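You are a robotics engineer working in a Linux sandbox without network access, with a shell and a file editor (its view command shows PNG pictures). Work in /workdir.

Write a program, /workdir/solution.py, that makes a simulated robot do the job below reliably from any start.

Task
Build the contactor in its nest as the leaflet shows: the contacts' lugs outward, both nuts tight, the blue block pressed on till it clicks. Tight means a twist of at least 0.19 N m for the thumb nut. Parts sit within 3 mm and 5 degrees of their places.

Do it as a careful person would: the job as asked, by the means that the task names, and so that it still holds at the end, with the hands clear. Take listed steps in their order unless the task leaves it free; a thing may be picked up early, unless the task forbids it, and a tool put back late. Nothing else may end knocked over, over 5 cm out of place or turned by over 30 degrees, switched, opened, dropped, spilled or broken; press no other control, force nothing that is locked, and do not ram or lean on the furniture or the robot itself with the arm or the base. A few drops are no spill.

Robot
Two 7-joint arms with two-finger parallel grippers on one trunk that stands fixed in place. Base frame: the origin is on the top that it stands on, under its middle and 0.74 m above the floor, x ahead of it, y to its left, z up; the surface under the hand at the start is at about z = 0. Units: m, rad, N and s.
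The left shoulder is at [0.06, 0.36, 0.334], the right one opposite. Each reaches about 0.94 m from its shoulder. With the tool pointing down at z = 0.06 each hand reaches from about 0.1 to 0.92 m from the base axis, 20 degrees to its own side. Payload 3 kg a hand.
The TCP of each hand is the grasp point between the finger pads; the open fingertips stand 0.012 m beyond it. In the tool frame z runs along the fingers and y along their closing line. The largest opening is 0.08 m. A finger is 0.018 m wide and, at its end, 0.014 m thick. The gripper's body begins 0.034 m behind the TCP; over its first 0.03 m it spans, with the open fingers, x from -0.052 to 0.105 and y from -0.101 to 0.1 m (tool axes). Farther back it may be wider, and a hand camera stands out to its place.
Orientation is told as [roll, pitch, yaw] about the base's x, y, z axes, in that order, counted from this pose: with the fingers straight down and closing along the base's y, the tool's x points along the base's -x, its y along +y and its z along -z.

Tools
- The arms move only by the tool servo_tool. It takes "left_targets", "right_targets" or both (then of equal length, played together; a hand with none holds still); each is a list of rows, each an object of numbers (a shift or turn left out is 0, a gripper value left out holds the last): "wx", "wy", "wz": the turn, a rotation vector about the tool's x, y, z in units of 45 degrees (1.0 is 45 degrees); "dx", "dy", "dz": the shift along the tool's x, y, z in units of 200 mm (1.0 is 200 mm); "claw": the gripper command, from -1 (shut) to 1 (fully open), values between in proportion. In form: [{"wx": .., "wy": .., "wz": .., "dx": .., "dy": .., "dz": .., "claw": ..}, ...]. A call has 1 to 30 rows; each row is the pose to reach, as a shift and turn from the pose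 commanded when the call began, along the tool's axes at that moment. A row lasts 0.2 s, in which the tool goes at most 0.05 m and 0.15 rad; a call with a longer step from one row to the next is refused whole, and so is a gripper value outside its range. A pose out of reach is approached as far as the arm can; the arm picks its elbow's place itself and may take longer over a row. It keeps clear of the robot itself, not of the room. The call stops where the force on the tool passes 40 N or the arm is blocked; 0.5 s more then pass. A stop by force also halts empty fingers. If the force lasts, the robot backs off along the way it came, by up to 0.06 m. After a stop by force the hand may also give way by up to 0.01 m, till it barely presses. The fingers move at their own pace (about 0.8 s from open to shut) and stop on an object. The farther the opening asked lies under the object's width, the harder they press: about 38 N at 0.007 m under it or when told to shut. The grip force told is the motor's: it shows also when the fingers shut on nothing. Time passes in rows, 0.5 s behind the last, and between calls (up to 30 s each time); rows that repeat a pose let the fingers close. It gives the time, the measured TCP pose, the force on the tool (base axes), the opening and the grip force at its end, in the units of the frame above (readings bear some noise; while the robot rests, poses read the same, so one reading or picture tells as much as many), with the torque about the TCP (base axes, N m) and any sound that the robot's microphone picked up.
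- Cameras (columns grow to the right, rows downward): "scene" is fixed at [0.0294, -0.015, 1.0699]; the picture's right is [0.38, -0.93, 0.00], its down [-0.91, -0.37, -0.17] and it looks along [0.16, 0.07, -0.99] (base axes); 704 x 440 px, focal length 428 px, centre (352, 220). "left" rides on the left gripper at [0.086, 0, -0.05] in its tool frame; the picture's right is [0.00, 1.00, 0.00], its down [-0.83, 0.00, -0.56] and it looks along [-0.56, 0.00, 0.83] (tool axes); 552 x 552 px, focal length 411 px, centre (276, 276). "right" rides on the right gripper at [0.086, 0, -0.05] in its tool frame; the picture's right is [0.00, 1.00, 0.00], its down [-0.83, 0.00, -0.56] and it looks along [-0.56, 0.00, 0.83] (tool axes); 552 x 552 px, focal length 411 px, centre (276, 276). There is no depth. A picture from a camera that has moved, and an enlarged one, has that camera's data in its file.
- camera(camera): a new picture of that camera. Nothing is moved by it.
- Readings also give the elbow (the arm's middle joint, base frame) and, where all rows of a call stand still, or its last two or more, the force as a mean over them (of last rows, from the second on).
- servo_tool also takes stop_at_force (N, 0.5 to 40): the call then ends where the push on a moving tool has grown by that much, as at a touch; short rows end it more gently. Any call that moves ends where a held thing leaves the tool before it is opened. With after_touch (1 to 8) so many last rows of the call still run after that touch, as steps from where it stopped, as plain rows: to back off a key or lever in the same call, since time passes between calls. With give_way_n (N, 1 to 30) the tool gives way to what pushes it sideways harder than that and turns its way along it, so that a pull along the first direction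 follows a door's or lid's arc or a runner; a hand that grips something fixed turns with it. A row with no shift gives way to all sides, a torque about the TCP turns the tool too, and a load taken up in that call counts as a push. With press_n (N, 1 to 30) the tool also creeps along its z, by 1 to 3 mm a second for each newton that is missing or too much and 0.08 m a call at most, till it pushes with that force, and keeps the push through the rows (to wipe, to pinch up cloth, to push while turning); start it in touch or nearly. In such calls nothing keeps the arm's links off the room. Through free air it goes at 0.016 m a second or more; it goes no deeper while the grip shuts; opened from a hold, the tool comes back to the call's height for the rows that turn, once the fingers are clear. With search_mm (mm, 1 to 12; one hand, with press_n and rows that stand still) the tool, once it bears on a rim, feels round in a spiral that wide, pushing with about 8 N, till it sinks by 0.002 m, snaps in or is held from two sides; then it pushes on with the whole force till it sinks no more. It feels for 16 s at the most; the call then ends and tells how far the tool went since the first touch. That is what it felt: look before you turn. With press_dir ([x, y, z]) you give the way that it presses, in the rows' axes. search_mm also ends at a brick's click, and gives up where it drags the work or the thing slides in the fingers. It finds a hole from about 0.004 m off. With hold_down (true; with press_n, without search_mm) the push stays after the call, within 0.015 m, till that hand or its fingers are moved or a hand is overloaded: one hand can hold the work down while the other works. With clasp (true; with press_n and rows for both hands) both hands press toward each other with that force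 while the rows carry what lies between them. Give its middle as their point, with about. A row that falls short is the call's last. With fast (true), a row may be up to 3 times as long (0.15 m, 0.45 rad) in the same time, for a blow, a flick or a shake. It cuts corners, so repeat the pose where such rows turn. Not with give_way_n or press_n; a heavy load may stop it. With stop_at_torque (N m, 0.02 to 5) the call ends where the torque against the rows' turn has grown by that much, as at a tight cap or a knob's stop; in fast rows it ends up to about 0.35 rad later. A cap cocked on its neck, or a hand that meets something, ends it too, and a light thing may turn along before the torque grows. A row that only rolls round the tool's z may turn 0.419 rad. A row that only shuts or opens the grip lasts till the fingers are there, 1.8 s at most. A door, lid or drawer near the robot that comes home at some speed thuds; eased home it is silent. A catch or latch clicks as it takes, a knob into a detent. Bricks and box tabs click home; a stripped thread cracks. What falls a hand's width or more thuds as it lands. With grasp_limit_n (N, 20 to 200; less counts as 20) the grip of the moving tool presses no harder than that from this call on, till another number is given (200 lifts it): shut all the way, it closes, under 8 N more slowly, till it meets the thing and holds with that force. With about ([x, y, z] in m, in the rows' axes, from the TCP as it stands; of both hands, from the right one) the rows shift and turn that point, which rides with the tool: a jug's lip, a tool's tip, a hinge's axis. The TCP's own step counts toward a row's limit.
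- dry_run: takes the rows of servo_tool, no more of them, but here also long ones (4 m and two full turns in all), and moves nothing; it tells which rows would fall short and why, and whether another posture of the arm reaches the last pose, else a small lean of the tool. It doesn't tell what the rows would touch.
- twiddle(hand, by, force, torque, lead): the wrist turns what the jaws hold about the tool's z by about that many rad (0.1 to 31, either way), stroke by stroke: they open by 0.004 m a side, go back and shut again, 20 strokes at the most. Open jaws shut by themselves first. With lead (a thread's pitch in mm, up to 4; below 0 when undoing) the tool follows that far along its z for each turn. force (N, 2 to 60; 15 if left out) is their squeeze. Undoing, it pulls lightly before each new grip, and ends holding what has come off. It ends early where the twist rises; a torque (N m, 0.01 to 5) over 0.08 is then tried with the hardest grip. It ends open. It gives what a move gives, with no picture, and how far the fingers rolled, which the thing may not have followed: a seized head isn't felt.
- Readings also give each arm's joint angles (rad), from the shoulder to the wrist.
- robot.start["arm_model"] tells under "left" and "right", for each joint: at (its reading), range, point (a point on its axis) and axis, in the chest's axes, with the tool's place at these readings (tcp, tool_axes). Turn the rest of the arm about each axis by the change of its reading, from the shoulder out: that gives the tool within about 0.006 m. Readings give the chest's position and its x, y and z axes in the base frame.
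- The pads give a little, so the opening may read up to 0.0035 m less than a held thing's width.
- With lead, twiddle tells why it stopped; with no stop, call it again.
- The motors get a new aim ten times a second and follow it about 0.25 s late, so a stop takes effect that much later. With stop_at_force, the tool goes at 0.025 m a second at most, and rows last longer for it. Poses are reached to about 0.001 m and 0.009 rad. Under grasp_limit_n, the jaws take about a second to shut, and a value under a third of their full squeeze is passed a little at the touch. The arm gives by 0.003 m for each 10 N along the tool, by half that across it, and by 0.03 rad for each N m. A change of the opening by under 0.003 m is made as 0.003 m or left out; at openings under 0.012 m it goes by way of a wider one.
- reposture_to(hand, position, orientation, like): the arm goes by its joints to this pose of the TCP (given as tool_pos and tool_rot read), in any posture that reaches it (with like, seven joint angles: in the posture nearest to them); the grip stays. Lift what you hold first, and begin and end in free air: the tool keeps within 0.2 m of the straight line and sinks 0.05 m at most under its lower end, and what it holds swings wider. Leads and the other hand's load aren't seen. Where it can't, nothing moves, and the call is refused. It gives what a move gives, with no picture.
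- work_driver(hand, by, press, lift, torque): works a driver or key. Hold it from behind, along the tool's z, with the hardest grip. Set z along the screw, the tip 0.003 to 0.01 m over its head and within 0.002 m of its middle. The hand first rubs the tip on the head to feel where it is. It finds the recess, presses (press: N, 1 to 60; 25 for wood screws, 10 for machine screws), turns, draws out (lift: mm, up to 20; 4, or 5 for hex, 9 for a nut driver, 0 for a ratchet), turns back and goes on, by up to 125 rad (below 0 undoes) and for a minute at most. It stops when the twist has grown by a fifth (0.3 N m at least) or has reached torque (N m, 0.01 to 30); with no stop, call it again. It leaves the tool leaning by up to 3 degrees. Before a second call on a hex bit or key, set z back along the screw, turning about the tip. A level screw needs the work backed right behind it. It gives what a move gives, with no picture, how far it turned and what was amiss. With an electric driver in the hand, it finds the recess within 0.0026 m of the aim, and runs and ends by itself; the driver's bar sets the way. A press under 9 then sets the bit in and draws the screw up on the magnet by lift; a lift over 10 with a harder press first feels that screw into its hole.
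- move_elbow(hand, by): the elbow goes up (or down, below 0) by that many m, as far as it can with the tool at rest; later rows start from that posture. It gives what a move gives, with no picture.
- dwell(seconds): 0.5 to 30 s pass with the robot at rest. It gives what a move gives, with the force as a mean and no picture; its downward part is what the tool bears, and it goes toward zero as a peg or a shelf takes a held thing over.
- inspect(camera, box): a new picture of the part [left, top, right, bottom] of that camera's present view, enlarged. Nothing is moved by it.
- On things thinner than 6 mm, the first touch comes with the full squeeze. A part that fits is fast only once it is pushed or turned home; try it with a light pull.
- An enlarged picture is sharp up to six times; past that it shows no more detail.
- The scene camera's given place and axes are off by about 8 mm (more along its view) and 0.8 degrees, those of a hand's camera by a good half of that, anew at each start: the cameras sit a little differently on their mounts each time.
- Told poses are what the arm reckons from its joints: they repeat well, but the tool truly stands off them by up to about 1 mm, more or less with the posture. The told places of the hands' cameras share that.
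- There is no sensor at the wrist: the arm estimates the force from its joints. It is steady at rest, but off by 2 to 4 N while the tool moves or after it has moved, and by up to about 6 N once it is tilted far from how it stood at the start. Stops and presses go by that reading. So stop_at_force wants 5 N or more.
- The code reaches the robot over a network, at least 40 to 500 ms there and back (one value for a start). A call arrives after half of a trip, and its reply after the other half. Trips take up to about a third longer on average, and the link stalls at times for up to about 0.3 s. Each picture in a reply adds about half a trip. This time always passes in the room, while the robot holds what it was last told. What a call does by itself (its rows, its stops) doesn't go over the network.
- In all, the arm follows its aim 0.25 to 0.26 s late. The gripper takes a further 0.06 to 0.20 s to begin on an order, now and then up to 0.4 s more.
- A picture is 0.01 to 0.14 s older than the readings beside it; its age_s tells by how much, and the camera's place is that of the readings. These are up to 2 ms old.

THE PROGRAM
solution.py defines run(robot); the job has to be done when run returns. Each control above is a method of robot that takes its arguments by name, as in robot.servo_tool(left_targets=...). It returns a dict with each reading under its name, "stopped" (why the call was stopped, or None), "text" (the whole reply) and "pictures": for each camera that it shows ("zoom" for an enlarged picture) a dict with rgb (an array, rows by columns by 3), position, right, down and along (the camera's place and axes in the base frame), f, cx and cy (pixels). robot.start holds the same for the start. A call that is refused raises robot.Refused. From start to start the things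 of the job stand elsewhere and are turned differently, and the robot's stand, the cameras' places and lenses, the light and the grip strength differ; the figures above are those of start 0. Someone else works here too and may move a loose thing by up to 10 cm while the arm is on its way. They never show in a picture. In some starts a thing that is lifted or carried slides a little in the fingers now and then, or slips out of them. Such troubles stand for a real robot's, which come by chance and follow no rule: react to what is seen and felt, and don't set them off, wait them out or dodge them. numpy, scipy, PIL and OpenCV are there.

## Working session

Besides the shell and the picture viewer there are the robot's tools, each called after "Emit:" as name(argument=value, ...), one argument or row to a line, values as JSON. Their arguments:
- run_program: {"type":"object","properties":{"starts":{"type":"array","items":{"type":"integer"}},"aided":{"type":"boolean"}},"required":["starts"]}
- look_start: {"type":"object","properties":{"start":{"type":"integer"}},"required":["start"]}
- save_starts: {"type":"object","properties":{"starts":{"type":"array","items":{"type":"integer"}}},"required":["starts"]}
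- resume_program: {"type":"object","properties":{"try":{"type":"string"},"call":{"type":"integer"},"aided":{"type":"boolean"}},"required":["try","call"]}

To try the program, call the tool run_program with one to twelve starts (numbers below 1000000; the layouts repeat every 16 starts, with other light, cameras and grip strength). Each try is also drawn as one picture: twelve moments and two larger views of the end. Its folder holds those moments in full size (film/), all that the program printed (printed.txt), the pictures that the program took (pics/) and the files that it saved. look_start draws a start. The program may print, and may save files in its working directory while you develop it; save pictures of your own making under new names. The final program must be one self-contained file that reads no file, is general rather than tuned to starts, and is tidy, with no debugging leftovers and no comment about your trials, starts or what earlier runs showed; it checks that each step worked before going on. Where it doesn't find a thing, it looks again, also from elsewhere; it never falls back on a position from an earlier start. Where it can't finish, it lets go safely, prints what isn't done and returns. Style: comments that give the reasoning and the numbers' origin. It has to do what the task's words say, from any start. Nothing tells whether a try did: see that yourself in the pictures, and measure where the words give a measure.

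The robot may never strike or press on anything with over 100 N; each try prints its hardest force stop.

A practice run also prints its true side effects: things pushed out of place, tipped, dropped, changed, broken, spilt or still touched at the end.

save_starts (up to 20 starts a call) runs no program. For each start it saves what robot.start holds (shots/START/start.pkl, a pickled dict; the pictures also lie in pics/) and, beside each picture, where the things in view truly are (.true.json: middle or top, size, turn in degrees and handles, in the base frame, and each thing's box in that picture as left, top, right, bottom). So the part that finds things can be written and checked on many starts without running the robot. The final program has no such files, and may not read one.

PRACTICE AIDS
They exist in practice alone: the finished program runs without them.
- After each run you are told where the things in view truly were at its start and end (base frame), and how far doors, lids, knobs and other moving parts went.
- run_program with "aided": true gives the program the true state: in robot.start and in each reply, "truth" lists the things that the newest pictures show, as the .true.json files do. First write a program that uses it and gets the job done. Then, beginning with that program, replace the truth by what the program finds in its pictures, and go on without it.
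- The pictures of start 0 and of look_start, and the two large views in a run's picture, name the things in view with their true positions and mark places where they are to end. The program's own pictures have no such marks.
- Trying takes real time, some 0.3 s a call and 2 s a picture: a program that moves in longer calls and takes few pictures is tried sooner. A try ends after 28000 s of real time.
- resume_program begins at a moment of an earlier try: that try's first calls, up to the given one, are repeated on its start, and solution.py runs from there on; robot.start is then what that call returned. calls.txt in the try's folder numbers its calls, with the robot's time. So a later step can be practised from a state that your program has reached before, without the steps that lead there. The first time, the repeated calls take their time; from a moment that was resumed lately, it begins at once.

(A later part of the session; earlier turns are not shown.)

```bash
cd /workdir && cp -r src /tmp/src_031 && dev/build.sh dev/wrap.py dev/opt.py && cat dev/opt.py dev/lg.sh dev/c.sh dev/ov.py; cat dev/opt_release.py
```

```text
2149 solution.py

#!/bin/bash
# lg.sh RUN [pattern to drop]: compact dev log
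f=/workdir/runs/$1/dev.log
grep -v "${2:-checkpoint}" $f | grep -v '^ *File\|^    [a-z(]\|^$' | sed 's/\[servo_tool stopped: stopped in row \([0-9]*\) ([a-z]* hand): the force on the tool changed.*/[touch \1]/; s/  */ /g' | cut -c1-${W:-170}
#!/bin/bash
# c.sh RUN pattern before after [nth]
n=$(grep -n "$2" /workdir/runs/$1/dev.log | sed -n "${5:-1}p" | cut -d: -f1)
sed -n "$((n-$3)),$((n+$4))p" /workdir/runs/$1/dev.log | grep -v checkpoint | sed 's/\[servo_tool stopped: stopped in row \([0-9]*\) ([a-z]* hand): the force on the tool changed.*/[touch \1]/; s/  */ /g; s/frame sup//' | cut -c1-${W:-160}; echo
# overlay: ov.py RUN pic[,pic..] [zoom] [cols] [crop x0,y0,x1,y1]
exec(open('/workdir/dev/h.py').read())
run=glob.glob('/workdir/runs/'+sys.argv[1]+'*')[0]; REC=pickle.load(open(run+'/rec.pkl','rb'))
k=float(sys.argv[3]) if len(sys.argv)>3 else 1; ims=[]
for n in eval('['+sys.argv[2]+']'):
    f=sorted(glob.glob(f'{run}/pics/*.png'),key=lambda f:int(os.path.basename(f).split('_')[0]))[n-(0 if glob.glob(f'{run}/pics/000_scene.png') else 2)]; v=View(loadpic(f)); rs=[r for r in REC if r['pic']==n]
    im=cv2.resize(gam(v.rgb,0.7),None,fx=k,fy=k,interpolation=cv2.INTER_CUBIC)
    if rs and 'zoom' not in f:
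        r=rs[-1]; v.T=r['T']; v.fingers=[Thing('fingers',r['fingers'],None,finger_shape(round(r['opening'])))]
        th=[Thing(*t) for t in r['things']]
        (os.environ.get('ONLY') or draw(v,th[r['n']:],th,im,k,(255,255,0))); draw(v,th[:r['n']],th,im,k,(0,255,255))
    if len(sys.argv)>5:
        a,b,c,d=(int(x*k) for x in eval(sys.argv[5])); im=im[b:d,a:c].copy()
    cv2.putText(im,str(n),(5,15),0,0.5,(255,255,255),1); ims.append(im)
sheet(ims,'/workdir/view/a.png',int(sys.argv[4]) if len(sys.argv)>4 else min(3,len(ims)))

# dev experiment: the fingers open early over the seat, once for each kind, to practise the recovery
_done = set()
_lower = Job.lower; _gripping = Job.gripping
def lower(j, plan, goal):
    k = plan.part.kind
    if k not in _done:
        _done.add(k); LOG('TEST early release', k)
        plan.arm.grip(release(plan.grip)); j._lost = j.inside
        raise Trouble('test release')
    return _lower(j, plan, goal)
Job.lower = lower
Job.gripping = lambda j: _gripping(j) and j.inside is not getattr(j, '_lost', None)
```

Emit:
run_program(
  starts=[16,20,22,23,25,26,27,34,37],
)

```text
start 16: the program ran to its end; ended at 1505 s after 741 calls; force stops 0; side effects: none; picture: runs/032_start16/film.png
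truly, at the start (base frame, m): magnet coil middle [0.3, 0.317, 0.014], turned -12.0 degrees; return spring middle [0.442, 0.133, 0.007], turned -48.0 degrees; contact carrier middle [0.239, 0.444, 0.02], turned 132.0 degrees; contact bridge middle [0.369, -0.08, 0.006], turned 96.0 degrees; contact bridge middle [0.366, -0.15, 0.006], turned -35.0 degrees; contact bridge middle [0.251, -0.18, 0.006], turned 157.0 degrees; terminal rail middle [0.078, 0.163, 0.011], turned 91.0 degrees; fixed contact middle [0.12, 0.059, 0.01], turned 20.0 degrees; fixed contact middle [0.181, -0.248, 0.01], turned 59.0 degrees; fixed contact middle [0.154, -0.035, 0.01], turned -130.0 degrees; terminal rail middle [0.382, 0.448, 0.011], turned 160.0 degrees; fixed contact middle [0.396, 0.031, 0.01], turned 64.0 degrees; fixed contact middle [0.301, 0.011, 0.01], turned 18.0 degrees; fixed contact middle [0.335, -0.288, 0.01], turned 68.0 degrees; arc chute middle [0.412, 0.276, 0.02], turned 110.0 degrees; thumb nut middle [0.097, -0.078, 0.007], turned -80.0 degrees
truly, at the end (base frame, m): contact bridge middle [0.3, 0.151, 0.089], turned 90.0 degrees; contact bridge middle [0.299, 0.181, 0.089], turned -90.0 degrees; terminal rail middle [0.27, 0.151, 0.077], turned 90.0 degrees; fixed contact middle [0.27, 0.121, 0.086], turned -90.0 degrees; fixed contact middle [0.269, 0.181, 0.086], turned -90.0 degrees; fixed contact middle [0.269, 0.151, 0.086], turned -90.0 degrees; terminal rail middle [0.33, 0.151, 0.077], turned 90.0 degrees; fixed contact middle [0.331, 0.121, 0.085], turned 90.0 degrees; fixed contact middle [0.331, 0.151, 0.085], turned 90.0 degrees; fixed contact middle [0.331, 0.181, 0.085], turned 90.0 degrees; arc chute middle [0.3, 0.15, 0.095], turned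 90.0 degrees; thumb nut middle [0.3, 0.209, 0.115], turned -149.0 degrees; thumb nut middle [0.3, 0.093, 0.115], turned 87.0 degrees; auxiliary block middle [0.3, 0.15, 0.121], turned -90.0 degrees
Setback: the right arm stopped on its way: it fell short
BUILT

start 20: the program ran to its end; ended at 1349 s after 742 calls; force stops 1, the hardest at 40 N; side effects: none; picture: runs/032_start20/film.png
truly, at the start (base frame, m): magnet coil middle [0.458, 0.103, 0.014], turned -66.0 degrees; return spring middle [0.426, 0.015, 0.007], turned -73.0 degrees; contact carrier middle [0.26, 0.304, 0.02], turned -75.0 degrees; contact bridge middle [0.224, -0.189, 0.006], turned 115.0 degrees; contact bridge middle [0.246, -0.261, 0.006], turned 107.0 degrees; contact bridge middle [0.404, -0.061, 0.006], turned -109.0 degrees; terminal rail middle [0.055, 0.173, 0.011], turned -83.0 degrees; fixed contact middle [0.191, -0.314, 0.01], turned -128.0 degrees; fixed contact middle [0.474, -0.121, 0.01], turned -88.0 degrees; fixed contact middle [0.31, -0.106, 0.01], turned 130.0 degrees; terminal rail middle [0.216, 0.421, 0.011], turned -31.0 degrees; fixed contact middle [0.145, -0.084, 0.01], turned -143.0 degrees; fixed contact middle [0.132, 0.039, 0.01], turned 147.0 degrees; fixed contact middle [0.472, -0.057, 0.01], turned 45.0 degrees; arc chute middle [0.391, 0.371, 0.02], turned -156.0 degrees; thumb nut middle [0.086, -0.197, 0.007], turned -88.0 degrees
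truly, at the end (base frame, m): contact carrier middle [0.3, 0.1, 0.074], turned -90.0 degrees; contact bridge middle [0.3, 0.13, 0.089], turned 90.0 degrees; contact bridge middle [0.3, 0.1, 0.089], turned 90.0 degrees; contact bridge middle [0.299, 0.07, 0.089], turned -90.0 degrees; terminal rail middle [0.269, 0.101, 0.077], turned -90.0 degrees; fixed contact middle [0.268, 0.131, 0.086], turned -90.0 degrees; fixed contact middle [0.268, 0.1, 0.086], turned -90.0 degrees; fixed contact middle [0.331, 0.1, 0.085], turned 89.0 degrees; terminal rail middle [0.33, 0.1, 0.077], turned 90.0 degrees; fixed contact middle [0.268, 0.071, 0.086], turned -91.0 degrees; fixed contact middle [0.331, 0.13, 0.085], turned 89.0 degrees; fixed contact middle [0.331, 0.071, 0.085], turned 90.0 degrees; arc chute middle [0.299, 0.1, 0.095], turned -90.0 degrees; thumb nut middle [0.3, 0.158, 0.115], turned -158.0 degrees; thumb nut middle [0.3, 0.042, 0.115], turned 131.0 degrees; auxiliary block middle [0.299, 0.1, 0.121], turned -90.0 degrees
BUILT

start 22: the program ran to its end; ended at 1324 s after 750 calls; force stops 0; side effects: none; picture: runs/032_start22/film.png
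truly, at the start (base frame, m): magnet coil middle [0.027, 0.215, 0.014], turned -93.0 degrees; return spring middle [0.446, 0.031, 0.007], turned -146.0 degrees; contact carrier middle [0.186, 0.1, 0.02], turned 85.0 degrees; contact bridge middle [0.47, -0.196, 0.006], turned 12.0 degrees; contact bridge middle [0.456, -0.063, 0.006], turned -68.0 degrees; contact bridge middle [0.238, -0.321, 0.006], turned 19.0 degrees; terminal rail middle [0.422, 0.122, 0.011], turned 8.0 degrees; fixed contact middle [0.351, -0.267, 0.01], turned -164.0 degrees; fixed contact middle [0.206, 0.003, 0.01], turned 58.0 degrees; fixed contact middle [0.211, -0.141, 0.01], turned -133.0 degrees; terminal rail middle [0.43, 0.352, 0.011], turned -93.0 degrees; fixed contact middle [0.304, -0.344, 0.01], turned 4.0 degrees; fixed contact middle [0.414, -0.32, 0.01], turned -173.0 degrees; fixed contact middle [0.151, -0.071, 0.01], turned 151.0 degrees; arc chute middle [0.404, 0.211, 0.02], turned -161.0 degrees; thumb nut middle [0.471, -0.343, 0.007], turned 4.0 degrees
truly, at the end (base frame, m): magnet coil middle [0.3, -0.001, 0.026], turned -90.0 degrees; contact carrier middle [0.3, 0.0, 0.074], turned 90.0 degrees; contact bridge middle [0.299, 0.031, 0.089], turned -90.0 degrees; contact bridge middle [0.3, 0.001, 0.089], turned -90.0 degrees; contact bridge middle [0.3, -0.029, 0.089], turned 90.0 degrees; terminal rail middle [0.331, 0.0, 0.077], turned 90.0 degrees; fixed contact middle [0.269, 0.0, 0.085], turned -90.0 degrees; fixed contact middle [0.332, 0.03, 0.086], turned 89.0 degrees; fixed contact middle [0.269, -0.029, 0.085], turned -90.0 degrees; terminal rail middle [0.27, 0.0, 0.077], turned -90.0 degrees; fixed contact middle [0.331, 0.001, 0.086],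 turned 90.0 degrees; fixed contact middle [0.331, -0.029, 0.086], turned 90.0 degrees; fixed contact middle [0.27, 0.031, 0.085], turned -90.0 degrees; arc chute middle [0.3, -0.001, 0.095], turned -90.0 degrees; thumb nut middle [0.3, 0.058, 0.115], turned -37.0 degrees; thumb nut middle [0.3, -0.058, 0.115], turned -136.0 degrees
Setback: the left arm stopped on its way: stopped in row 4 (left hand): the held thing left the tool; the commanded pose is now the measured one
Setback: the fingers met something over the contact
BUILT

start 23: the program ran to its end; ended at 271 s after 178 calls; force stops 0; side effects: none; picture: runs/032_start23/film.png
truly, at the start (base frame, m): magnet coil middle [0.29, 0.213, 0.014], turned 29.0 degrees; return spring middle [0.144, 0.272, 0.007], turned 133.0 degrees; contact carrier middle [0.138, 0.17, 0.02], turned 20.0 degrees; contact bridge middle [0.191, -0.173, 0.006], turned 18.0 degrees; contact bridge middle [0.459, -0.131, 0.006], turned -51.0 degrees; contact bridge middle [0.444, 0.089, 0.006], turned 93.0 degrees; fixed contact middle [0.201, -0.011, 0.01], turned -168.0 degrees; fixed contact middle [0.507, -0.352, 0.01], turned -89.0 degrees; fixed contact middle [0.445, 0.017, 0.01], turned -165.0 degrees; terminal rail middle [0.416, 0.393, 0.011], turned -160.0 degrees; fixed contact middle [0.387, -0.165, 0.01], turned 0.0 degrees; fixed contact middle [0.384, 0.069, 0.01], turned 1.0 degrees; fixed contact middle [0.15, 0.097, 0.01], turned 130.0 degrees; arc chute middle [0.439, 0.185, 0.02], turned -78.0 degrees; thumb nut middle [0.213, -0.102, 0.007], turned -96.0 degrees; thumb nut middle [0.394, -0.074, 0.007], turned 47.0 degrees
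truly, at the end (base frame, m): magnet coil middle [0.301, 0.05, 0.026], turned 0.0 degrees; return spring middle [0.144, 0.272, 0.007], turned 133.0 degrees; contact carrier middle [0.138, 0.17, 0.02], turned 20.0 degrees; contact bridge middle [0.191, -0.173, 0.006], turned 18.0 degrees; contact bridge middle [0.459, -0.131, 0.006], turned -51.0 degrees; contact bridge middle [0.399, 0.18, 0.006], turned 90.0 degrees; terminal rail middle [0.262, 0.373, 0.011], turned -90.0 degrees; fixed contact middle [0.201, -0.011, 0.01], turned -168.0 degrees; fixed contact middle [0.507, -0.352, 0.01], turned -89.0 degrees; fixed contact middle [0.319, -0.22, 0.01], turned 151.0 degrees; terminal rail middle [0.416, 0.393, 0.011], turned -160.0 degrees; fixed contact middle [0.387, -0.165, 0.01], turned 0.0 degrees; fixed contact middle [0.318, -0.121, 0.01], turned -60.0 degrees; fixed contact middle [0.15, 0.097, 0.01], turned 130.0 degrees; arc chute middle [0.48, 0.258, 0.02], turned -90.0 degrees; thumb nut middle [0.213, -0.102, 0.007], turned -96.0 degrees
Setback: no spring can be taken from where it lies
Setback: no spring can be taken from where it lies
Setback: no spring can be taken from where it lies
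Setback: no spring can be taken from where it lies
Setback: no spring can be taken from where it lies
Setback: no spring can be taken from where it lies
Setback: no spring can be taken from where it lies
Setback: no spring can be taken from where it lies
NOT FINISHED no further spring could be built in

start 25: the program ran to its end; ended at 1268 s after 630 calls; force stops 0; side effects: none; picture: runs/032_start25/film.png
truly, at the start (base frame, m): magnet coil middle [0.457, -0.114, 0.014], turned -99.0 degrees; return spring middle [0.362, -0.184, 0.007], turned 97.0 degrees; contact carrier middle [0.259, 0.202, 0.02], turned -38.0 degrees; contact bridge middle [0.34, 0.06, 0.006], turned -120.0 degrees; contact bridge middle [0.305, -0.23, 0.006], turned -115.0 degrees; contact bridge middle [0.211, -0.243, 0.006], turned 21.0 degrees; terminal rail middle [0.138, 0.201, 0.011], turned 87.0 degrees; fixed contact middle [0.127, -0.032, 0.01], turned 90.0 degrees; fixed contact middle [0.172, 0.051, 0.01], turned 178.0 degrees; terminal rail middle [0.335, 0.329, 0.011], turned 19.0 degrees; fixed contact middle [0.356, -0.297, 0.01], turned -168.0 degrees; fixed contact middle [0.173, -0.113, 0.01], turned 16.0 degrees; fixed contact middle [0.416, 0.001, 0.01], turned -81.0 degrees; arc chute middle [0.421, 0.186, 0.02], turned -13.0 degrees; thumb nut middle [0.13, -0.144, 0.007], turned 175.0 degrees; thumb nut middle [0.248, -0.322, 0.007], turned 82.0 degrees
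truly, at the end (base frame, m): magnet coil middle [0.3, -0.05, 0.026], turned 180.0 degrees; return spring middle [0.301, -0.05, 0.047], turned 68.0 degrees; contact carrier middle [0.3, -0.049, 0.074], turned -90.0 degrees; contact bridge middle [0.3, -0.049, 0.089], turned -90.0 degrees; contact bridge middle [0.3, -0.079, 0.089], turned -90.0 degrees; contact bridge middle [0.3, -0.02, 0.089], turned 90.0 degrees; terminal rail middle [0.27, -0.05, 0.077], turned 90.0 degrees; fixed contact middle [0.331, -0.079, 0.085], turned 90.0 degrees; fixed contact middle [0.331, -0.019, 0.085], turned 89.0 degrees; fixed contact middle [0.269, -0.02, 0.086], turned -89.0 degrees; terminal rail middle [0.33, -0.049, 0.077], turned 90.0 degrees; fixed contact middle [0.269, -0.08, 0.086], turned -89.0 degrees; fixed contact middle [0.269, -0.049, 0.086], turned -90.0 degrees; fixed contact middle [0.331, -0.049, 0.085], turned 90.0 degrees; arc chute middle [0.3, -0.05, 0.095], turned -90.0 degrees; thumb nut middle [0.3, -0.108, 0.115], turned 113.0 degrees
Setback: the right arm stopped on its way: it fell short
BUILT

start 26: the program ran to its end; ended at 1351 s after 791 calls; force stops 0; side effects: none; picture: runs/032_start26/film.png
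truly, at the start (base frame, m): magnet coil middle [0.418, 0.032, 0.014], turned -177.0 degrees; return spring middle [0.28, 0.155, 0.007], turned 118.0 degrees; contact carrier middle [0.277, 0.074, 0.02], turned -168.0 degrees; contact bridge middle [0.439, -0.238, 0.006], turned 51.0 degrees; contact bridge middle [0.429, -0.122, 0.006], turned 136.0 degrees; contact bridge middle [0.279, -0.232, 0.006], turned -65.0 degrees; terminal rail middle [0.227, 0.29, 0.011], turned -63.0 degrees; fixed contact middle [0.128, -0.19, 0.01], turned 134.0 degrees; fixed contact middle [0.212, -0.176, 0.01], turned 23.0 degrees; fixed contact middle [0.397, -0.409, 0.01], turned -54.0 degrees; terminal rail middle [0.432, 0.158, 0.011], turned -75.0 degrees; fixed contact middle [0.337, -0.235, 0.01], turned -27.0 degrees; fixed contact middle [0.445, -0.022, 0.01], turned -91.0 degrees; fixed contact middle [0.376, -0.158, 0.01], turned 171.0 degrees; arc chute middle [0.144, 0.16, 0.02], turned 166.0 degrees; thumb nut middle [0.302, -0.379, 0.007], turned 162.0 degrees
truly, at the end (base frame, m): contact bridge middle [0.299, -0.081, 0.089], turned 89.0 degrees; contact bridge middle [0.3, -0.021, 0.089], turned 89.0 degrees; contact bridge middle [0.3, -0.051, 0.089], turned -90.0 degrees; terminal rail middle [0.33, -0.05, 0.077], turned -90.0 degrees; fixed contact middle [0.331, -0.05, 0.086], turned 90.0 degrees; fixed contact middle [0.331, -0.08, 0.086], turned 91.0 degrees; fixed contact middle [0.269, -0.02, 0.085], turned -89.0 degrees; terminal rail middle [0.27, -0.05, 0.077], turned -90.0 degrees; fixed contact middle [0.268, -0.049, 0.085], turned -91.0 degrees; fixed contact middle [0.268, -0.079, 0.085], turned -91.0 degrees; fixed contact middle [0.33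, -0.02, 0.086], turned 89.0 degrees; arc chute middle [0.3, -0.05, 0.095], turned 90.0 degrees; thumb nut middle [0.3, -0.108, 0.115], turned 114.0 degrees; thumb nut middle [0.3, 0.008, 0.115], turned -117.0 degrees; auxiliary block middle [0.3, -0.05, 0.121], turned 90.0 degrees
Setback: the left arm stopped on its way: stopped in row 7 (left hand): the held thing left the tool; the commanded pose is now the measured one
BUILT

start 27: the program ran to its end; ended at 1544 s after 719 calls; force stops 0; side effects: none; picture: runs/032_start27/film.png
truly, at the start (base frame, m): magnet coil middle [0.476, 0.292, 0.014], turned 36.0 degrees; return spring middle [0.397, -0.068, 0.007], turned -177.0 degrees; contact carrier middle [0.391, 0.334, 0.02], turned 71.0 degrees; contact bridge middle [0.213, -0.179, 0.006], turned -129.0 degrees; contact bridge middle [0.207, -0.283, 0.006], turned 57.0 degrees; contact bridge middle [0.298, -0.263, 0.006], turned -151.0 degrees; terminal rail middle [0.267, 0.204, 0.011], turned 67.0 degrees; fixed contact middle [0.399, -0.379, 0.01], turned 137.0 degrees; fixed contact middle [0.438, -0.278, 0.01], turned 97.0 degrees; fixed contact middle [0.113, 0.035, 0.01], turned -104.0 degrees; terminal rail middle [0.076, 0.225, 0.011], turned 6.0 degrees; fixed contact middle [0.125, -0.042, 0.01], turned 26.0 degrees; fixed contact middle [0.274, -0.192, 0.01], turned -162.0 degrees; fixed contact middle [0.17, -0.031, 0.01], turned -176.0 degrees; arc chute middle [0.39, 0.109, 0.02], turned -123.0 degrees; thumb nut middle [0.256, -0.448, 0.007], turned 113.0 degrees
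truly, at the end (base frame, m): return spring middle [0.25, 0.0, 0.047], turned 113.0 degrees; contact bridge middle [0.251, -0.029, 0.089], turned -90.0 degrees; contact bridge middle [0.25, 0.03, 0.089], turned 90.0 degrees; contact bridge middle [0.251, 0.001, 0.089], turned -90.0 degrees; terminal rail middle [0.28, -0.001, 0.077], turned 89.0 degrees; fixed contact middle [0.281, -0.001, 0.086], turned 88.0 degrees; fixed contact middle [0.281, 0.029, 0.086], turned 89.0 degrees; fixed contact middle [0.22, 0.029, 0.085], turned -90.0 degrees; terminal rail middle [0.221, 0.0, 0.077], turned 90.0 degrees; fixed contact middle [0.281, -0.031, 0.086], turned 89.0 degrees; fixed contact middle [0.22, 0.0, 0.085], turned -91.0 degrees; fixed contact middle [0.22, -0.03, 0.085], turned -91.0 degrees; arc chute middle [0.25, 0.0, 0.095], turned -90.0 degrees; thumb nut middle [0.25, 0.058, 0.115], turned 74.0 degrees; thumb nut middle [0.25, -0.058, 0.115], turned 44.0 degrees; auxiliary block middle [0.25, 0.0, 0.121], turned 90.0 degrees
Setback: the left arm stopped on its way: stopped in row 5 (left hand): the held thing left the tool; the commanded pose is now the measured one
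BUILT

start 34: the program ran to its end; ended at 241 s after 162 calls; force stops 0; side effects: none; picture: runs/032_start34/film.png
truly, at the start (base frame, m): magnet coil middle [0.417, 0.327, 0.014], turned -18.0 degrees; return spring middle [0.394, 0.081, 0.007], turned -88.0 degrees; contact carrier middle [0.108, 0.214, 0.02], turned 100.0 degrees; contact bridge middle [0.448, -0.237, 0.006], turned 48.0 degrees; contact bridge middle [0.343, -0.218, 0.006], turned 97.0 degrees; contact bridge middle [0.188, -0.266, 0.006], turned 83.0 degrees; terminal rail middle [0.227, 0.334, 0.011], turned 110.0 degrees; fixed contact middle [0.178, 0.109, 0.01], turned -171.0 degrees; fixed contact middle [0.136, 0.015, 0.01], turned -167.0 degrees; fixed contact middle [0.407, -0.122, 0.01], turned -145.0 degrees; terminal rail middle [0.251, 0.204, 0.011], turned 166.0 degrees; fixed contact middle [0.255, -0.377, 0.01], turned 102.0 degrees; fixed contact middle [0.184, -0.207, 0.01], turned -129.0 degrees; fixed contact middle [0.405, -0.068, 0.01], turned 75.0 degrees; arc chute middle [0.39, 0.199, 0.02], turned 60.0 degrees; thumb nut middle [0.523, -0.242, 0.007], turned -80.0 degrees
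truly, at the end (base frame, m): magnet coil middle [0.3, 0.05, 0.026], turned -90.0 degrees; return spring middle [0.3, 0.05, 0.047], turned -58.0 degrees; contact carrier middle [0.136, 0.213, 0.01], turned 106.0 degrees; contact bridge middle [0.448, -0.237, 0.006], turned 48.0 degrees; contact bridge middle [0.343, -0.218, 0.006], turned 97.0 degrees; contact bridge middle [0.188, -0.266, 0.006], turned 83.0 degrees; terminal rail middle [0.227, 0.334, 0.011], turned 110.0 degrees; fixed contact middle [0.178, 0.109, 0.01], turned -171.0 degrees; fixed contact middle [0.136, 0.015, 0.01], turned -167.0 degrees; fixed contact middle [0.407, -0.122, 0.01], turned -145.0 degrees; terminal rail middle [0.251, 0.204, 0.011], turned 166.0 degrees; fixed contact middle [0.255, -0.377, 0.01], turned 102.0 degrees; fixed contact middle [0.184, -0.207, 0.01], turned -129.0 degrees; fixed contact middle [0.481, -0.141, 0.01], turned 91.0 degrees; arc chute middle [0.39, 0.199, 0.02], turned 60.0 degrees; thumb nut middle [0.523, -0.242, 0.007], turned -80.0 degrees
Setback: the right arm stopped on its way: stopped in row 4 (right hand): the held thing left the tool; the commanded pose is now the measured one
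Setback: no carrier can be taken from where it lies
Setback: no carrier can be taken from where it lies
Setback: no carrier can be taken from where it lies
Setback: no carrier can be taken from where it lies
Setback: no carrier can be taken from where it lies
Setback: no carrier can be taken from where it lies
Setback: no carrier can be taken from where it lies
NOT FINISHED no further carrier could be built in

start 37: the program ran to its end; ended at 1811 s after 948 calls; force stops 0; side effects: none; picture: runs/032_start37/film.png
truly, at the start (base frame, m): magnet coil middle [0.279, 0.227, 0.014], turned -14.0 degrees; contact carrier middle [0.11, 0.067, 0.02], turned -51.0 degrees; contact bridge middle [0.228, -0.349, 0.006], turned -150.0 degrees; contact bridge middle [0.3, -0.472, 0.006], turned 73.0 degrees; contact bridge middle [0.403, -0.252, 0.006], turned -21.0 degrees; terminal rail middle [0.173, -0.035, 0.011], turned 153.0 degrees; fixed contact middle [0.396, -0.467, 0.01], turned -98.0 degrees; fixed contact middle [0.42, -0.531, 0.01], turned -161.0 degrees; terminal rail middle [0.29, 0.11, 0.011], turned 82.0 degrees; fixed contact middle [0.372, -0.59, 0.01], turned -96.0 degrees; fixed contact middle [0.243, -0.66, 0.01], turned 42.0 degrees; arc chute middle [0.353, -0.072, 0.02], turned -180.0 degrees; thumb nut middle [0.23, -0.509, 0.007], turned 107.0 degrees; thumb nut middle [0.408, -0.322, 0.007], turned -86.0 degrees; auxiliary block middle [0.034, -0.531, 0.013], turned 128.0 degrees; leaflet middle [0.556, -0.175, 0.133], turned -90.0 degrees
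truly, at the end (base frame, m): contact bridge middle [0.25, -0.199, 0.089], turned -90.0 degrees; terminal rail middle [0.22, -0.199, 0.077], turned 90.0 degrees; fixed contact middle [0.22, -0.2, 0.086], turned -90.0 degrees; fixed contact middle [0.281, -0.199, 0.085], turned 90.0 degrees; fixed contact middle [0.219, -0.17, 0.086], turned -89.0 degrees; terminal rail middle [0.28, -0.199, 0.077], turned 90.0 degrees; fixed contact middle [0.281, -0.169, 0.085], turned 90.0 degrees; fixed contact middle [0.281, -0.229, 0.085], turned 90.0 degrees; fixed contact middle [0.22, -0.229, 0.086], turned -90.0 degrees; arc chute middle [0.25, -0.199, 0.095], turned -90.0 degrees; thumb nut middle [0.251, -0.258, 0.115], turned 73.0 degrees; thumb nut middle [0.251, -0.142, 0.115], turned -156.0 degrees; auxiliary block middle [0.25, -0.199, 0.121], turned -90.0 degrees
Setback: the left arm stopped on its way: it fell short
Setback: the left arm stopped on its way: stopped in row 4 (left hand): the held thing left the tool; the commanded pose is now the measured one
Setback: the left arm stopped on its way: stopped in row 4 (left hand): the held thing left the tool; the commanded pose is now the measured one
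BUILT
```

```bash
cd /workdir && dev/lg.sh 032_start23 | grep -v "held \|off \|SITS\|left -\?[0-9]" | cut -c1-200 | head -60; ls runs/032_start23/state; grep -n "40\.\|over 40\|passed" runs/032_start20/dev.log | grep stopped | head
```

```text
 43 calibrated 4 0.66 0.72 0.67 0.72
 43 gauge right -0.6 -3.7 3.0 0.4 0.2 0.4 frame 300.3 49.0 -0.2 0.0 0.0 90.0 nest 0.0 0.1 -0.0 0.0 0.0 -0.0
 60 calibrated 4 0.71 0.73 0.74 0.73
 60 stock leaflet (606,-23,-0) 93d missing {} 18 [('rail', '(263,373,0) 90d'), ('contact', '(385,72,0) 1d'), ('block', '(231,-337,-0) 68d'), ('contact', '(389,-162,-0) 0d
 62 PICK contact left (385,72,0) 1d w 2.9 hand (386,55,24) -179d -> MAT (320,-120,0) -60d drop None rest 0 0
 70 took 0.6 0.1 0.1 0.1 0.1 0.6 z 0.6 sup 0.84 open 2.0 pic 28
 76 [touch 5]
 81 PICK contact left (447,18,0) -165d w 2.9 hand (445,34,26) -165d tilt 15 -> MAT (320,-220,0) 150d drop None rest 0 0
 88 took -0.1 0.4 0.3 -0.3 0.0 -0.4 z 0.5 sup 0.83 open 2.0 pic 32
 94 [touch 5]
 99 PICK chute left (441,187,0) 102d w 49.9 hand (430,241,27) 102d -> MAT (480,260,0) 90d drop None rest 0 0
 107 took 0.2 0.4 0.4 0.3 -0.4 0.6 z 0.8 sup 0.80 open 49.8 pic 36
 118 PICK bridge left (445,89,0) 94d w 15.8 hand (447,89,19) -176d tilt 15 -> MAT (400,180,0) 90d drop None rest 0 0
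 125 took -0.1 0.2 0.1 0.2 0.1 0.6 z 0.2 sup 0.82 open 14.8 pic 40
 131 [touch 5]
 138 PICK coil right (291,214,-0) 29d w 42 hand (294,208,34) -61d -> (0,-0,12) -90d drop 0.0 rest 0 0
 146 took -0.1 -0.3 0.0 0.1 0.2 0.4 z 0.3 sup 0.79 open 41.6 pic 44
 155 [touch 24]
 163 [dry] row 7, 8, 9 (row 7: the arm would meet the robot's body; short by 0.006 m and 0.017 rad; anothe
 164 [dry] row 7, 8, 9 (row 7: the arm would meet the robot's body; short by 0.032 m and 0.087 rad; anothe
 164 >> Setback: no spring can be taken from where it lies
 165 [dry] row 7, 8, 9 (row 7: the arm would meet the robot's body; short by 0.006 m and 0.017 rad; anothe
 166 [dry] row 7, 8, 9 (row 7: the arm would meet the robot's body; short by 0.032 m and 0.087 rad; anothe
 166 >> Setback: no spring can be taken from where it lies
 167 [dry] row 7, 8, 9 (row 7: the arm would meet the robot's body; short by 0.006 m and 0.017 rad; anothe
 168 [dry] row 7, 8, 9 (row 7: the arm would meet the robot's body; short by 0.032 m and 0.087 rad; anothe
 168 >> Setback: no spring can be taken from where it lies
 169 [dry] row 7, 8, 9 (row 7: the arm would meet the robot's body; short by 0.006 m and 0.017 rad; anothe
 170 [dry] row 7, 8, 9 (row 7: the arm would meet the robot's body; short by 0.032 m and 0.087 rad; anothe
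 170 >> Setback: no spring can be taken from where it lies
 171 [dry] row 7, 8, 9 (row 7: the arm would meet the robot's body; short by 0.006 m and 0.017 rad; anothe
 172 [dry] row 7, 8, 9 (row 7: the arm would meet the robot's body; short by 0.032 m and 0.087 rad; anothe
 172 >> Setback: no spring can be taken from where it lies
 173 [dry] row 7, 8, 9 (row 7: the arm would meet the robot's body; short by 0.006 m and 0.017 rad; anothe
 174 [dry] row 7, 8, 9 (row 7: the arm would meet the robot's body; short by 0.032 m and 0.087 rad; anothe
 174 >> Setback: no spring can be taken from where it lies
 175 [dry] row 7, 8, 9 (row 7: the arm would meet the robot's body; short by 0.006 m and 0.017 rad; anothe
 176 [dry] row 7, 8, 9 (row 7: the arm would meet the robot's body; short by 0.032 m and 0.087 rad; anothe
 176 >> Setback: no spring can be taken from where it lies
 177 [dry] row 7, 8, 9 (row 7: the arm would meet the robot's body; short by 0.006 m and 0.017 rad; anothe
 178 [dry] row 7, 8, 9 (row 7: the arm would meet the robot's body; short by 0.032 m and 0.087 rad; anothe
 178 >> Setback: no spring can be taken from where it lies
 178 >> NOT FINISHED no further spring could be built in
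 178 END real 230 cpu 24
116.pkl
134.pkl
159.pkl
164.pkl
166.pkl
168.pkl
170.pkl
172.pkl
174.pkl
176.pkl
60.pkl
79.pkl
97.pkl
228: 524    [servo_tool stopped: stopped in row 1 (right hand): the force on the tool passed its limit at 40 N (the readings are from after the stop); the commanded pose is now the measured one]
```

```bash
cd /workdir && for s in 16 25 37; do dev/c.sh 032_start$s "fell short" 5 6; done; dev/c.sh 032_start22 "met something" 8 10
```

```text
 358 SITS contact 0.4 0.7 0.5 -0.1 0.8 0.8 sup 0.87 0.66 0.47 0.48 0.42 pic 105
 359 PICK contact right (154,-36,-0) -131d w 2.9 hand (142,-26,24) -131d -> (0,30,76) 180d drop 0.001 rest 0 0
 363 [reach] ar as the arm can: row 1 (row 1: the arm would meet the robot's body; short by 0.01 m and 0.0 rad)
 363 short 1.2 0.2 10.2 0.1 0.0 -0.5 at (142,-25,45) -131d [-1.314, -0.225, 2.81, 2.826, 0.651, 0.124, -0.003]
 363 >> Setback: the right arm stopped on its way: it fell short
 363 RECOVER at (142,-25,45) -131d gripping False
 367 new contact (155,-36,0) -130d rest 0 pic 107
 369 short -3.1 -2.6 0.6 0.3 0.1 0.3 at (403,-377,681) -180d [-1.827, 0.73, 2.513, 1.55, -0.496, 2.161, 0.522]
 370 short -3.1 -2.8 0.5 0.3 0.1 0.3 at (403,-377,680) -180d [-1.827, 0.728, 2.513, 1.55, -0.496, 2.161, 0.522]
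 371 short -3.1 -2.8 0.5 0.3 0.1 0.3 at (403,-377,680) -180d [-1.827, 0.73, 2.513, 1.55, -0.496, 2.161, 0.522]

 288 SITS contact -0.3 -0.4 0.5 -0.1 -0.2 -0.3 sup 0.89 0.69 0.53 0.61 0.60 pic 94
 289 PICK contact right (124,-33,0) 90d w 2.9 hand (141,-33,24) -90d -> (-30,-30,76) -0d drop 0.001 rest 0 0
 293 [reach] ar as the arm can: row 1 (row 1: the arm would meet the robot's body; short by 0.009 m and 0.0 rad)
 293 short 0.3 -0.3 8.5 0.0 -0.0 0.6 at (143,-32,44) -90d [-1.293, -0.223, 2.794, 2.838, 0.698, 0.119, -0.752]
 293 >> Setback: the right arm stopped on its way: it fell short
 293 RECOVER at (143,-32,44) -90d gripping False
 297 new contact (126,-31,0) 90d rest 0 pic 96
 302 PICK contact left (355,-300,-0) -169d w 2.9 hand (351,-284,24) 11d -> (-30,30,76) 180d drop 0.001 rest 0 0
 306 reconsider contact rest 0 pic 97
 310 took -0.1 1.0 0.3 -0.0 0.3 -0.7 z 0.7 sup 0.78 open 2.1 pic 98

 191 SITS coil -0.4 -0.3 0.4 -0.0 0.3 0.1 sup 0.90 0.70 0.46 0.27 0.29 pic 53
 193 PICK spring left (105,-234,0) -0d w 31.6 hand (104,-230,19) 100d tilt 27 -> MAT (380,180,0) 0d drop None rest 0 0
 197 [reach] r as the arm can: row 1 (row 1: the arm would meet the robot's body; short by 0.012 m and 0.0 rad)
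 197 short -4.7 0.0 11.9 -0.1 -0.1 0.1 at (105,-234,45) 100d tilt 27 [1.651, 0.63, -0.197, 2.269, -0.269, -0.223, 0.405]
 197 >> Setback: the left arm stopped on its way: it fell short
 197 RECOVER at (105,-234,45) 100d tilt 27 gripping False
 201 new spring (105,-237,-0) 0d rest 0 pic 55
 208 PICK spring right (105,-237,-0) 0d w 31.6 hand (104,-231,21) -80d tilt 55 -> MAT (220,40,0) -30d drop None rest 0 0
 212 reconsider spring rest 0 pic 56
 216 took -1.0 -0.1 1.1 -0.2 0.1 -0.0 z 0.2 sup 0.68 open 31.2 pic 57

 286 off 0.5 0.0 10.3 -0.4 -0.2 -0.2  0.75 F [1.0, 0.8, 1.0]
 288 held 0.2 -1.3 -0.1 -0.1 -0.6 -0.2 sup 0.73 open 63.6 pic 84
 288 off 0.1 0.1 0.3 0.4 0.2 -0.1  0.76 F [0.4, -0.3, 0.8]
 288 left 0.3
 291 SITS rail 0.3 -0.0 0.0 -0.6 0.0 -0.3 sup 0.85 0.64 0.28 0.30 0.29 pic 85
 292 PICK contact right (412,-325,0) -173d w 2.9 hand (410,-308,24) -173d -> (30,30,76) 180d drop 0.001 rest 0 0
 300 [touch 3]
 300 >> Setback: the fingers met something over the contact
 300 RECOVER at (411,-303,32) -173d gripping False
 303 new contact (412,-321,0) -174d rest 0 pic 88
 307 PICK contact left (201,-140,0) -90d w 2.9 hand (184,-140,24) 90d -> (-30,30,76) 180d drop 0.001 rest 0 0
 309 short 4.2 -2.3 -5.3 -0.3 -0.4 -0.2 at (186,-136,102) 90d [0.611, 0.396, 0.668, 2.334, -0.49, 0.55, 0.093]
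 310 short 4.8 -2.7 -5.2 -0.3 -0.3 -0.1 at (187,-135,60) 90d [0.665, 0.508, 0.588, 2.307, -0.634, 0.487, 0.192]
 311 short 4.9 -2.7 -5.3 -0.3 -0.3 -0.1 at (187,-135,60) 90d [0.665, 0.508, 0.588, 2.307, -0.634, 0.487, 0.192]
 312 reconsider contact rest 0 pic 89
 314 reconsider contact rest 0 pic 90
 318 took 1.1 -0.2 1.3 -0.2 0.1 -0.2 z 0.9 sup 0.90 open 1.9 pic 91
```

```bash
cd /workdir && W=220 dev/c.sh 032_start20 "passed its limit" 14 16; sed -n 518,528p runs/032_start20/calls.txt | cut -c1-300; W=200 dev/c.sh 032_start22 "met something" -10 14;  W=200 dev/c.sh 032_start22 "left the tool" 6 30
```

```text
 502 PICK bridge right (404,-64,0) 71d w 45.8 hand (404,-64,17) -109d -> (-30,0,83) 0d drop 0.001 rest 0 0
 511 took 0.3 -0.4 0.6 -0.2 -0.1 -0.0 z 0.6 sup 0.86 open 45.4 pic 151
 515 held 0.4 -0.4 0.7 -0.2 0.0 -0.0 sup 0.78 open 45.4 pic 152
 515 off -1.4 -0.5 26.8 0.2 0.1 0.2  0.71 F [2.4, -0.5, 0.7]
 517 held 0.4 -0.4 0.7 -0.2 0.0 -0.1 sup 0.82 open 45.4 pic 153
 517 off -0.8 0.6 19.6 0.2 0.1 0.1  0.73 F [2.6, 0.2, 0.0]
 519 held 0.3 -0.4 0.6 -0.2 0.0 -0.0 sup 0.78 open 45.4 pic 154
 519 off 0.6 -0.2 13.1 0.2 0.1 0.2  0.72 F [1.4, -0.2, -0.4]
 521 held 0.2 -0.4 0.6 -0.2 0.0 -0.1 sup 0.83 open 45.4 pic 155
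 521 off 0.5 -0.4 7.1 0.2 0.0 0.1  0.71 F [1.6, 0.3, -0.8]
 523 held 0.2 -0.4 0.6 -0.2 0.0 -0.1 sup 0.82 open 45.4 pic 156
 523 off 0.7 -0.1 1.7 0.4 0.0 0.1  0.72 F [0.3, -1.0, 2.8]
 523 left 1.7
 524 [servo_tool stopped: stopped in row 1 (right hand): the force on the tool passed its limit at 40 N (the readings are from after the stop); the commanded pose is now the measured one]
 526 SITS bridge -0.7 0.2 0.5 -0.1 -1.1 -0.4 sup 0.80 0.52 0.55 0.48 0.54 pic 157
 532 PICK bridge left (224,-191,0) 115d w 45.8 hand (224,-191,17) 115d -> (30,-0,83) 0d drop 0.001 rest 0 0
 540 took -0.7 0.3 -0.1 -0.1 0.3 0.2 z 0.1 sup 0.90 open 45.1 pic 159
 545 poor reg 0.54 pic 160
 545 held -0.4 0.3 0.1 -0.1 0.2 0.1 sup 0.72 open 45.1 pic 160
 545 off -1.9 0.1 25.8 0.2 -0.2 0.3  0.54 F [0.1, -0.4, -0.5]
 547 held -0.5 0.3 0.1 -0.0 0.1 0.2 sup 0.73 open 45.1 pic 161
 547 off -0.7 0.2 19.4 0.2 -0.3 0.1  0.71 F [-0.3, 0.8, -1.1]
 549 held -0.4 0.4 0.1 -0.0 0.1 0.2 sup 0.71 open 45.1 pic 162
 549 off 0.3 0.3 14.2 0.1 0.2 0.1  0.71 F [0.2, 1.3, -1.0]
 551 held -0.5 0.3 0.0 -0.0 -0.0 0.2 sup 0.71 open 45.1 pic 163
 551 off -0.1 -0.1 7.7 0.1 0.1 0.4  0.69 F [0.3, 0.3, -0.5]
 553 held -0.5 0.4 0.1 -0.0 0.0 0.1 sup 0.78 open 45.1 pic 164
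 553 off -0.2 -0.1 1.0 0.1 0.1 0.3  0.71 F [0.1, 0.9, -0.2]
 553 left 1.0

518 655.5 s servo_tool
519 655.7 s camera
520 657.5 s servo_tool
521 657.7 s camera
522 659.7 s servo_tool
523 659.9 s camera
524 661.3 s servo_tool
525 662.8 s servo_tool
526 662.9 s camera
527 664.0 s dry_run
528 670.6 s servo_tool

 194 off 0.4 0.4 0.0 0.3 -0.2 0.1  0.81 F [0.8, 0.2, 0.2]
 194 left 0.0
 197 SITS carrier 0.3 0.4 0.5 -0.0 -0.1 0.2 sup 0.86 0.73 0.69 0.41 0.41 pic 62
 203 PICK rail left (432,350,0) 87d w 65 hand (432,350,28) 177d -> (-0,-30,66) -0d drop 0.0 rest 0 0
 212 took -0.4 -0.2 -0.5 -0.1 -0.0 -0.1 z 1.3 sup 0.72 open 63.3 pic 65
 213 [servo_tool stopped: stopped in row 4 (left hand): the held thing left the tool; the commanded pose is now the ]
 213 >> Setback: the left arm stopped on its way: stopped in row 4 (left hand): the held thing left the tool; the commanded pose is now the measured one
 213 RECOVER at (431,352,69) 177d gripping False
 216 new rail (434,350,1) 87d rest 0 pic 66
 217 PICK rail left (434,350,1) 87d w 65 hand (434,350,28) -3d -> (-0,30,66) -0d drop 0.0 rest 0 0
 221 reconsider rail rest 0 pic 67
 225 took 0.3 -0.2 0.4 -0.0 -0.1 0.0 z 1.0 sup 0.77 open 63.6 pic 68
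 229 held 0.2 -0.2 0.3 -0.0 -0.3 0.1 sup 0.75 open 63.6 pic 69
 229 off -1.1 -1.5 33.0 -0.5 -0.2 -0.1  0.76 F [-1.4, -1.3, -2.0]
 231 held 0.3 -0.2 0.3 -0.0 -0.2 0.1 sup 0.81 open 63.6 pic 70
 231 off 0.3 0.0 15.2 -0.1 0.2 -0.0  0.81 F [-1.0, -0.9, -2.5]
 233 held 0.3 -0.2 0.3 -0.0 -0.1 0.1 sup 0.83 open 63.6 pic 71
 233 off 0.3 -0.2 10.9 -0.0 0.3 -0.0  0.82 F [-0.7, -0.6, -1.8]
 235 held 0.2 -0.2 0.4 -0.0 -0.2 0.1 sup 0.82 open 63.6 pic 72
 235 off -0.0 -0.0 -0.2 -0.1 -0.1 -0.0  0.85 F [-1.5, -0.2, 1.5]
 235 left -0.2
 238 SITS rail -0.1 -0.3 -0.1 -0.4 0.1 -0.0 sup 0.79 0.41 0.25 0.24 0.24 pic 73
 245 PICK rail left (424,120,-0) 8d w 25.9 hand (424,120,15) -172d -> MAT (360,320,0) 30d drop None rest 0 0
 249 reconsider rail rest 0 pic 74
 253 took 0.9 -0.2 1.3 0.1 -0.1 0.2 z 1.3 sup 0.67 open 25.2 pic 75
 258 held 0.9 -0.2 1.3 0.1 -0.1 0.2 sup 0.82 open 25.2 pic 76
 260 [touch 5]
 267 PICK rail right (360,320,0) 30d w 65 hand (360,320,28) -60d -> (-0,-30,66) -0d drop 0.0 rest 0 0
 272 reconsider rail rest 0 pic 78
 274 reconsider rail rest 0 pic 79
 278 took 0.6 -1.3 -0.1 -0.1 0.1 -0.2 z 0.1 sup 0.84 open 63.6 pic 80
 282 held 0.2 -1.3 -0.1 -0.1 -0.4 -0.3 sup 0.71 open 63.6 pic 81
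 282 off -0.6 -3.3 36.3 -0.5 0.7 0.3  0.74 F [2.6, 1.1, 1.6]
dev/c.sh: line 4: n--10: arithmetic syntax error in expression (error token is "10")
```

```bash
cd /workdir && python3 dev/ov.py 032_start20 156,157 1.3 2; ls runs/032_start20/ runs/032_start20/film
```

```text
runs/032_start20/:
calls.txt
dev.log
film
film.png
pics
printed.txt
rec.pkl
solution.py
state

runs/032_start20/film:
00_0s.png
01_37s.png
02_82s.png
03_134s.png
04_188s.png
05_295s.png
06_410s.png
07_631s.png
08_747s.png
09_946s.png
10_1186s.png
11_1349s.png
```

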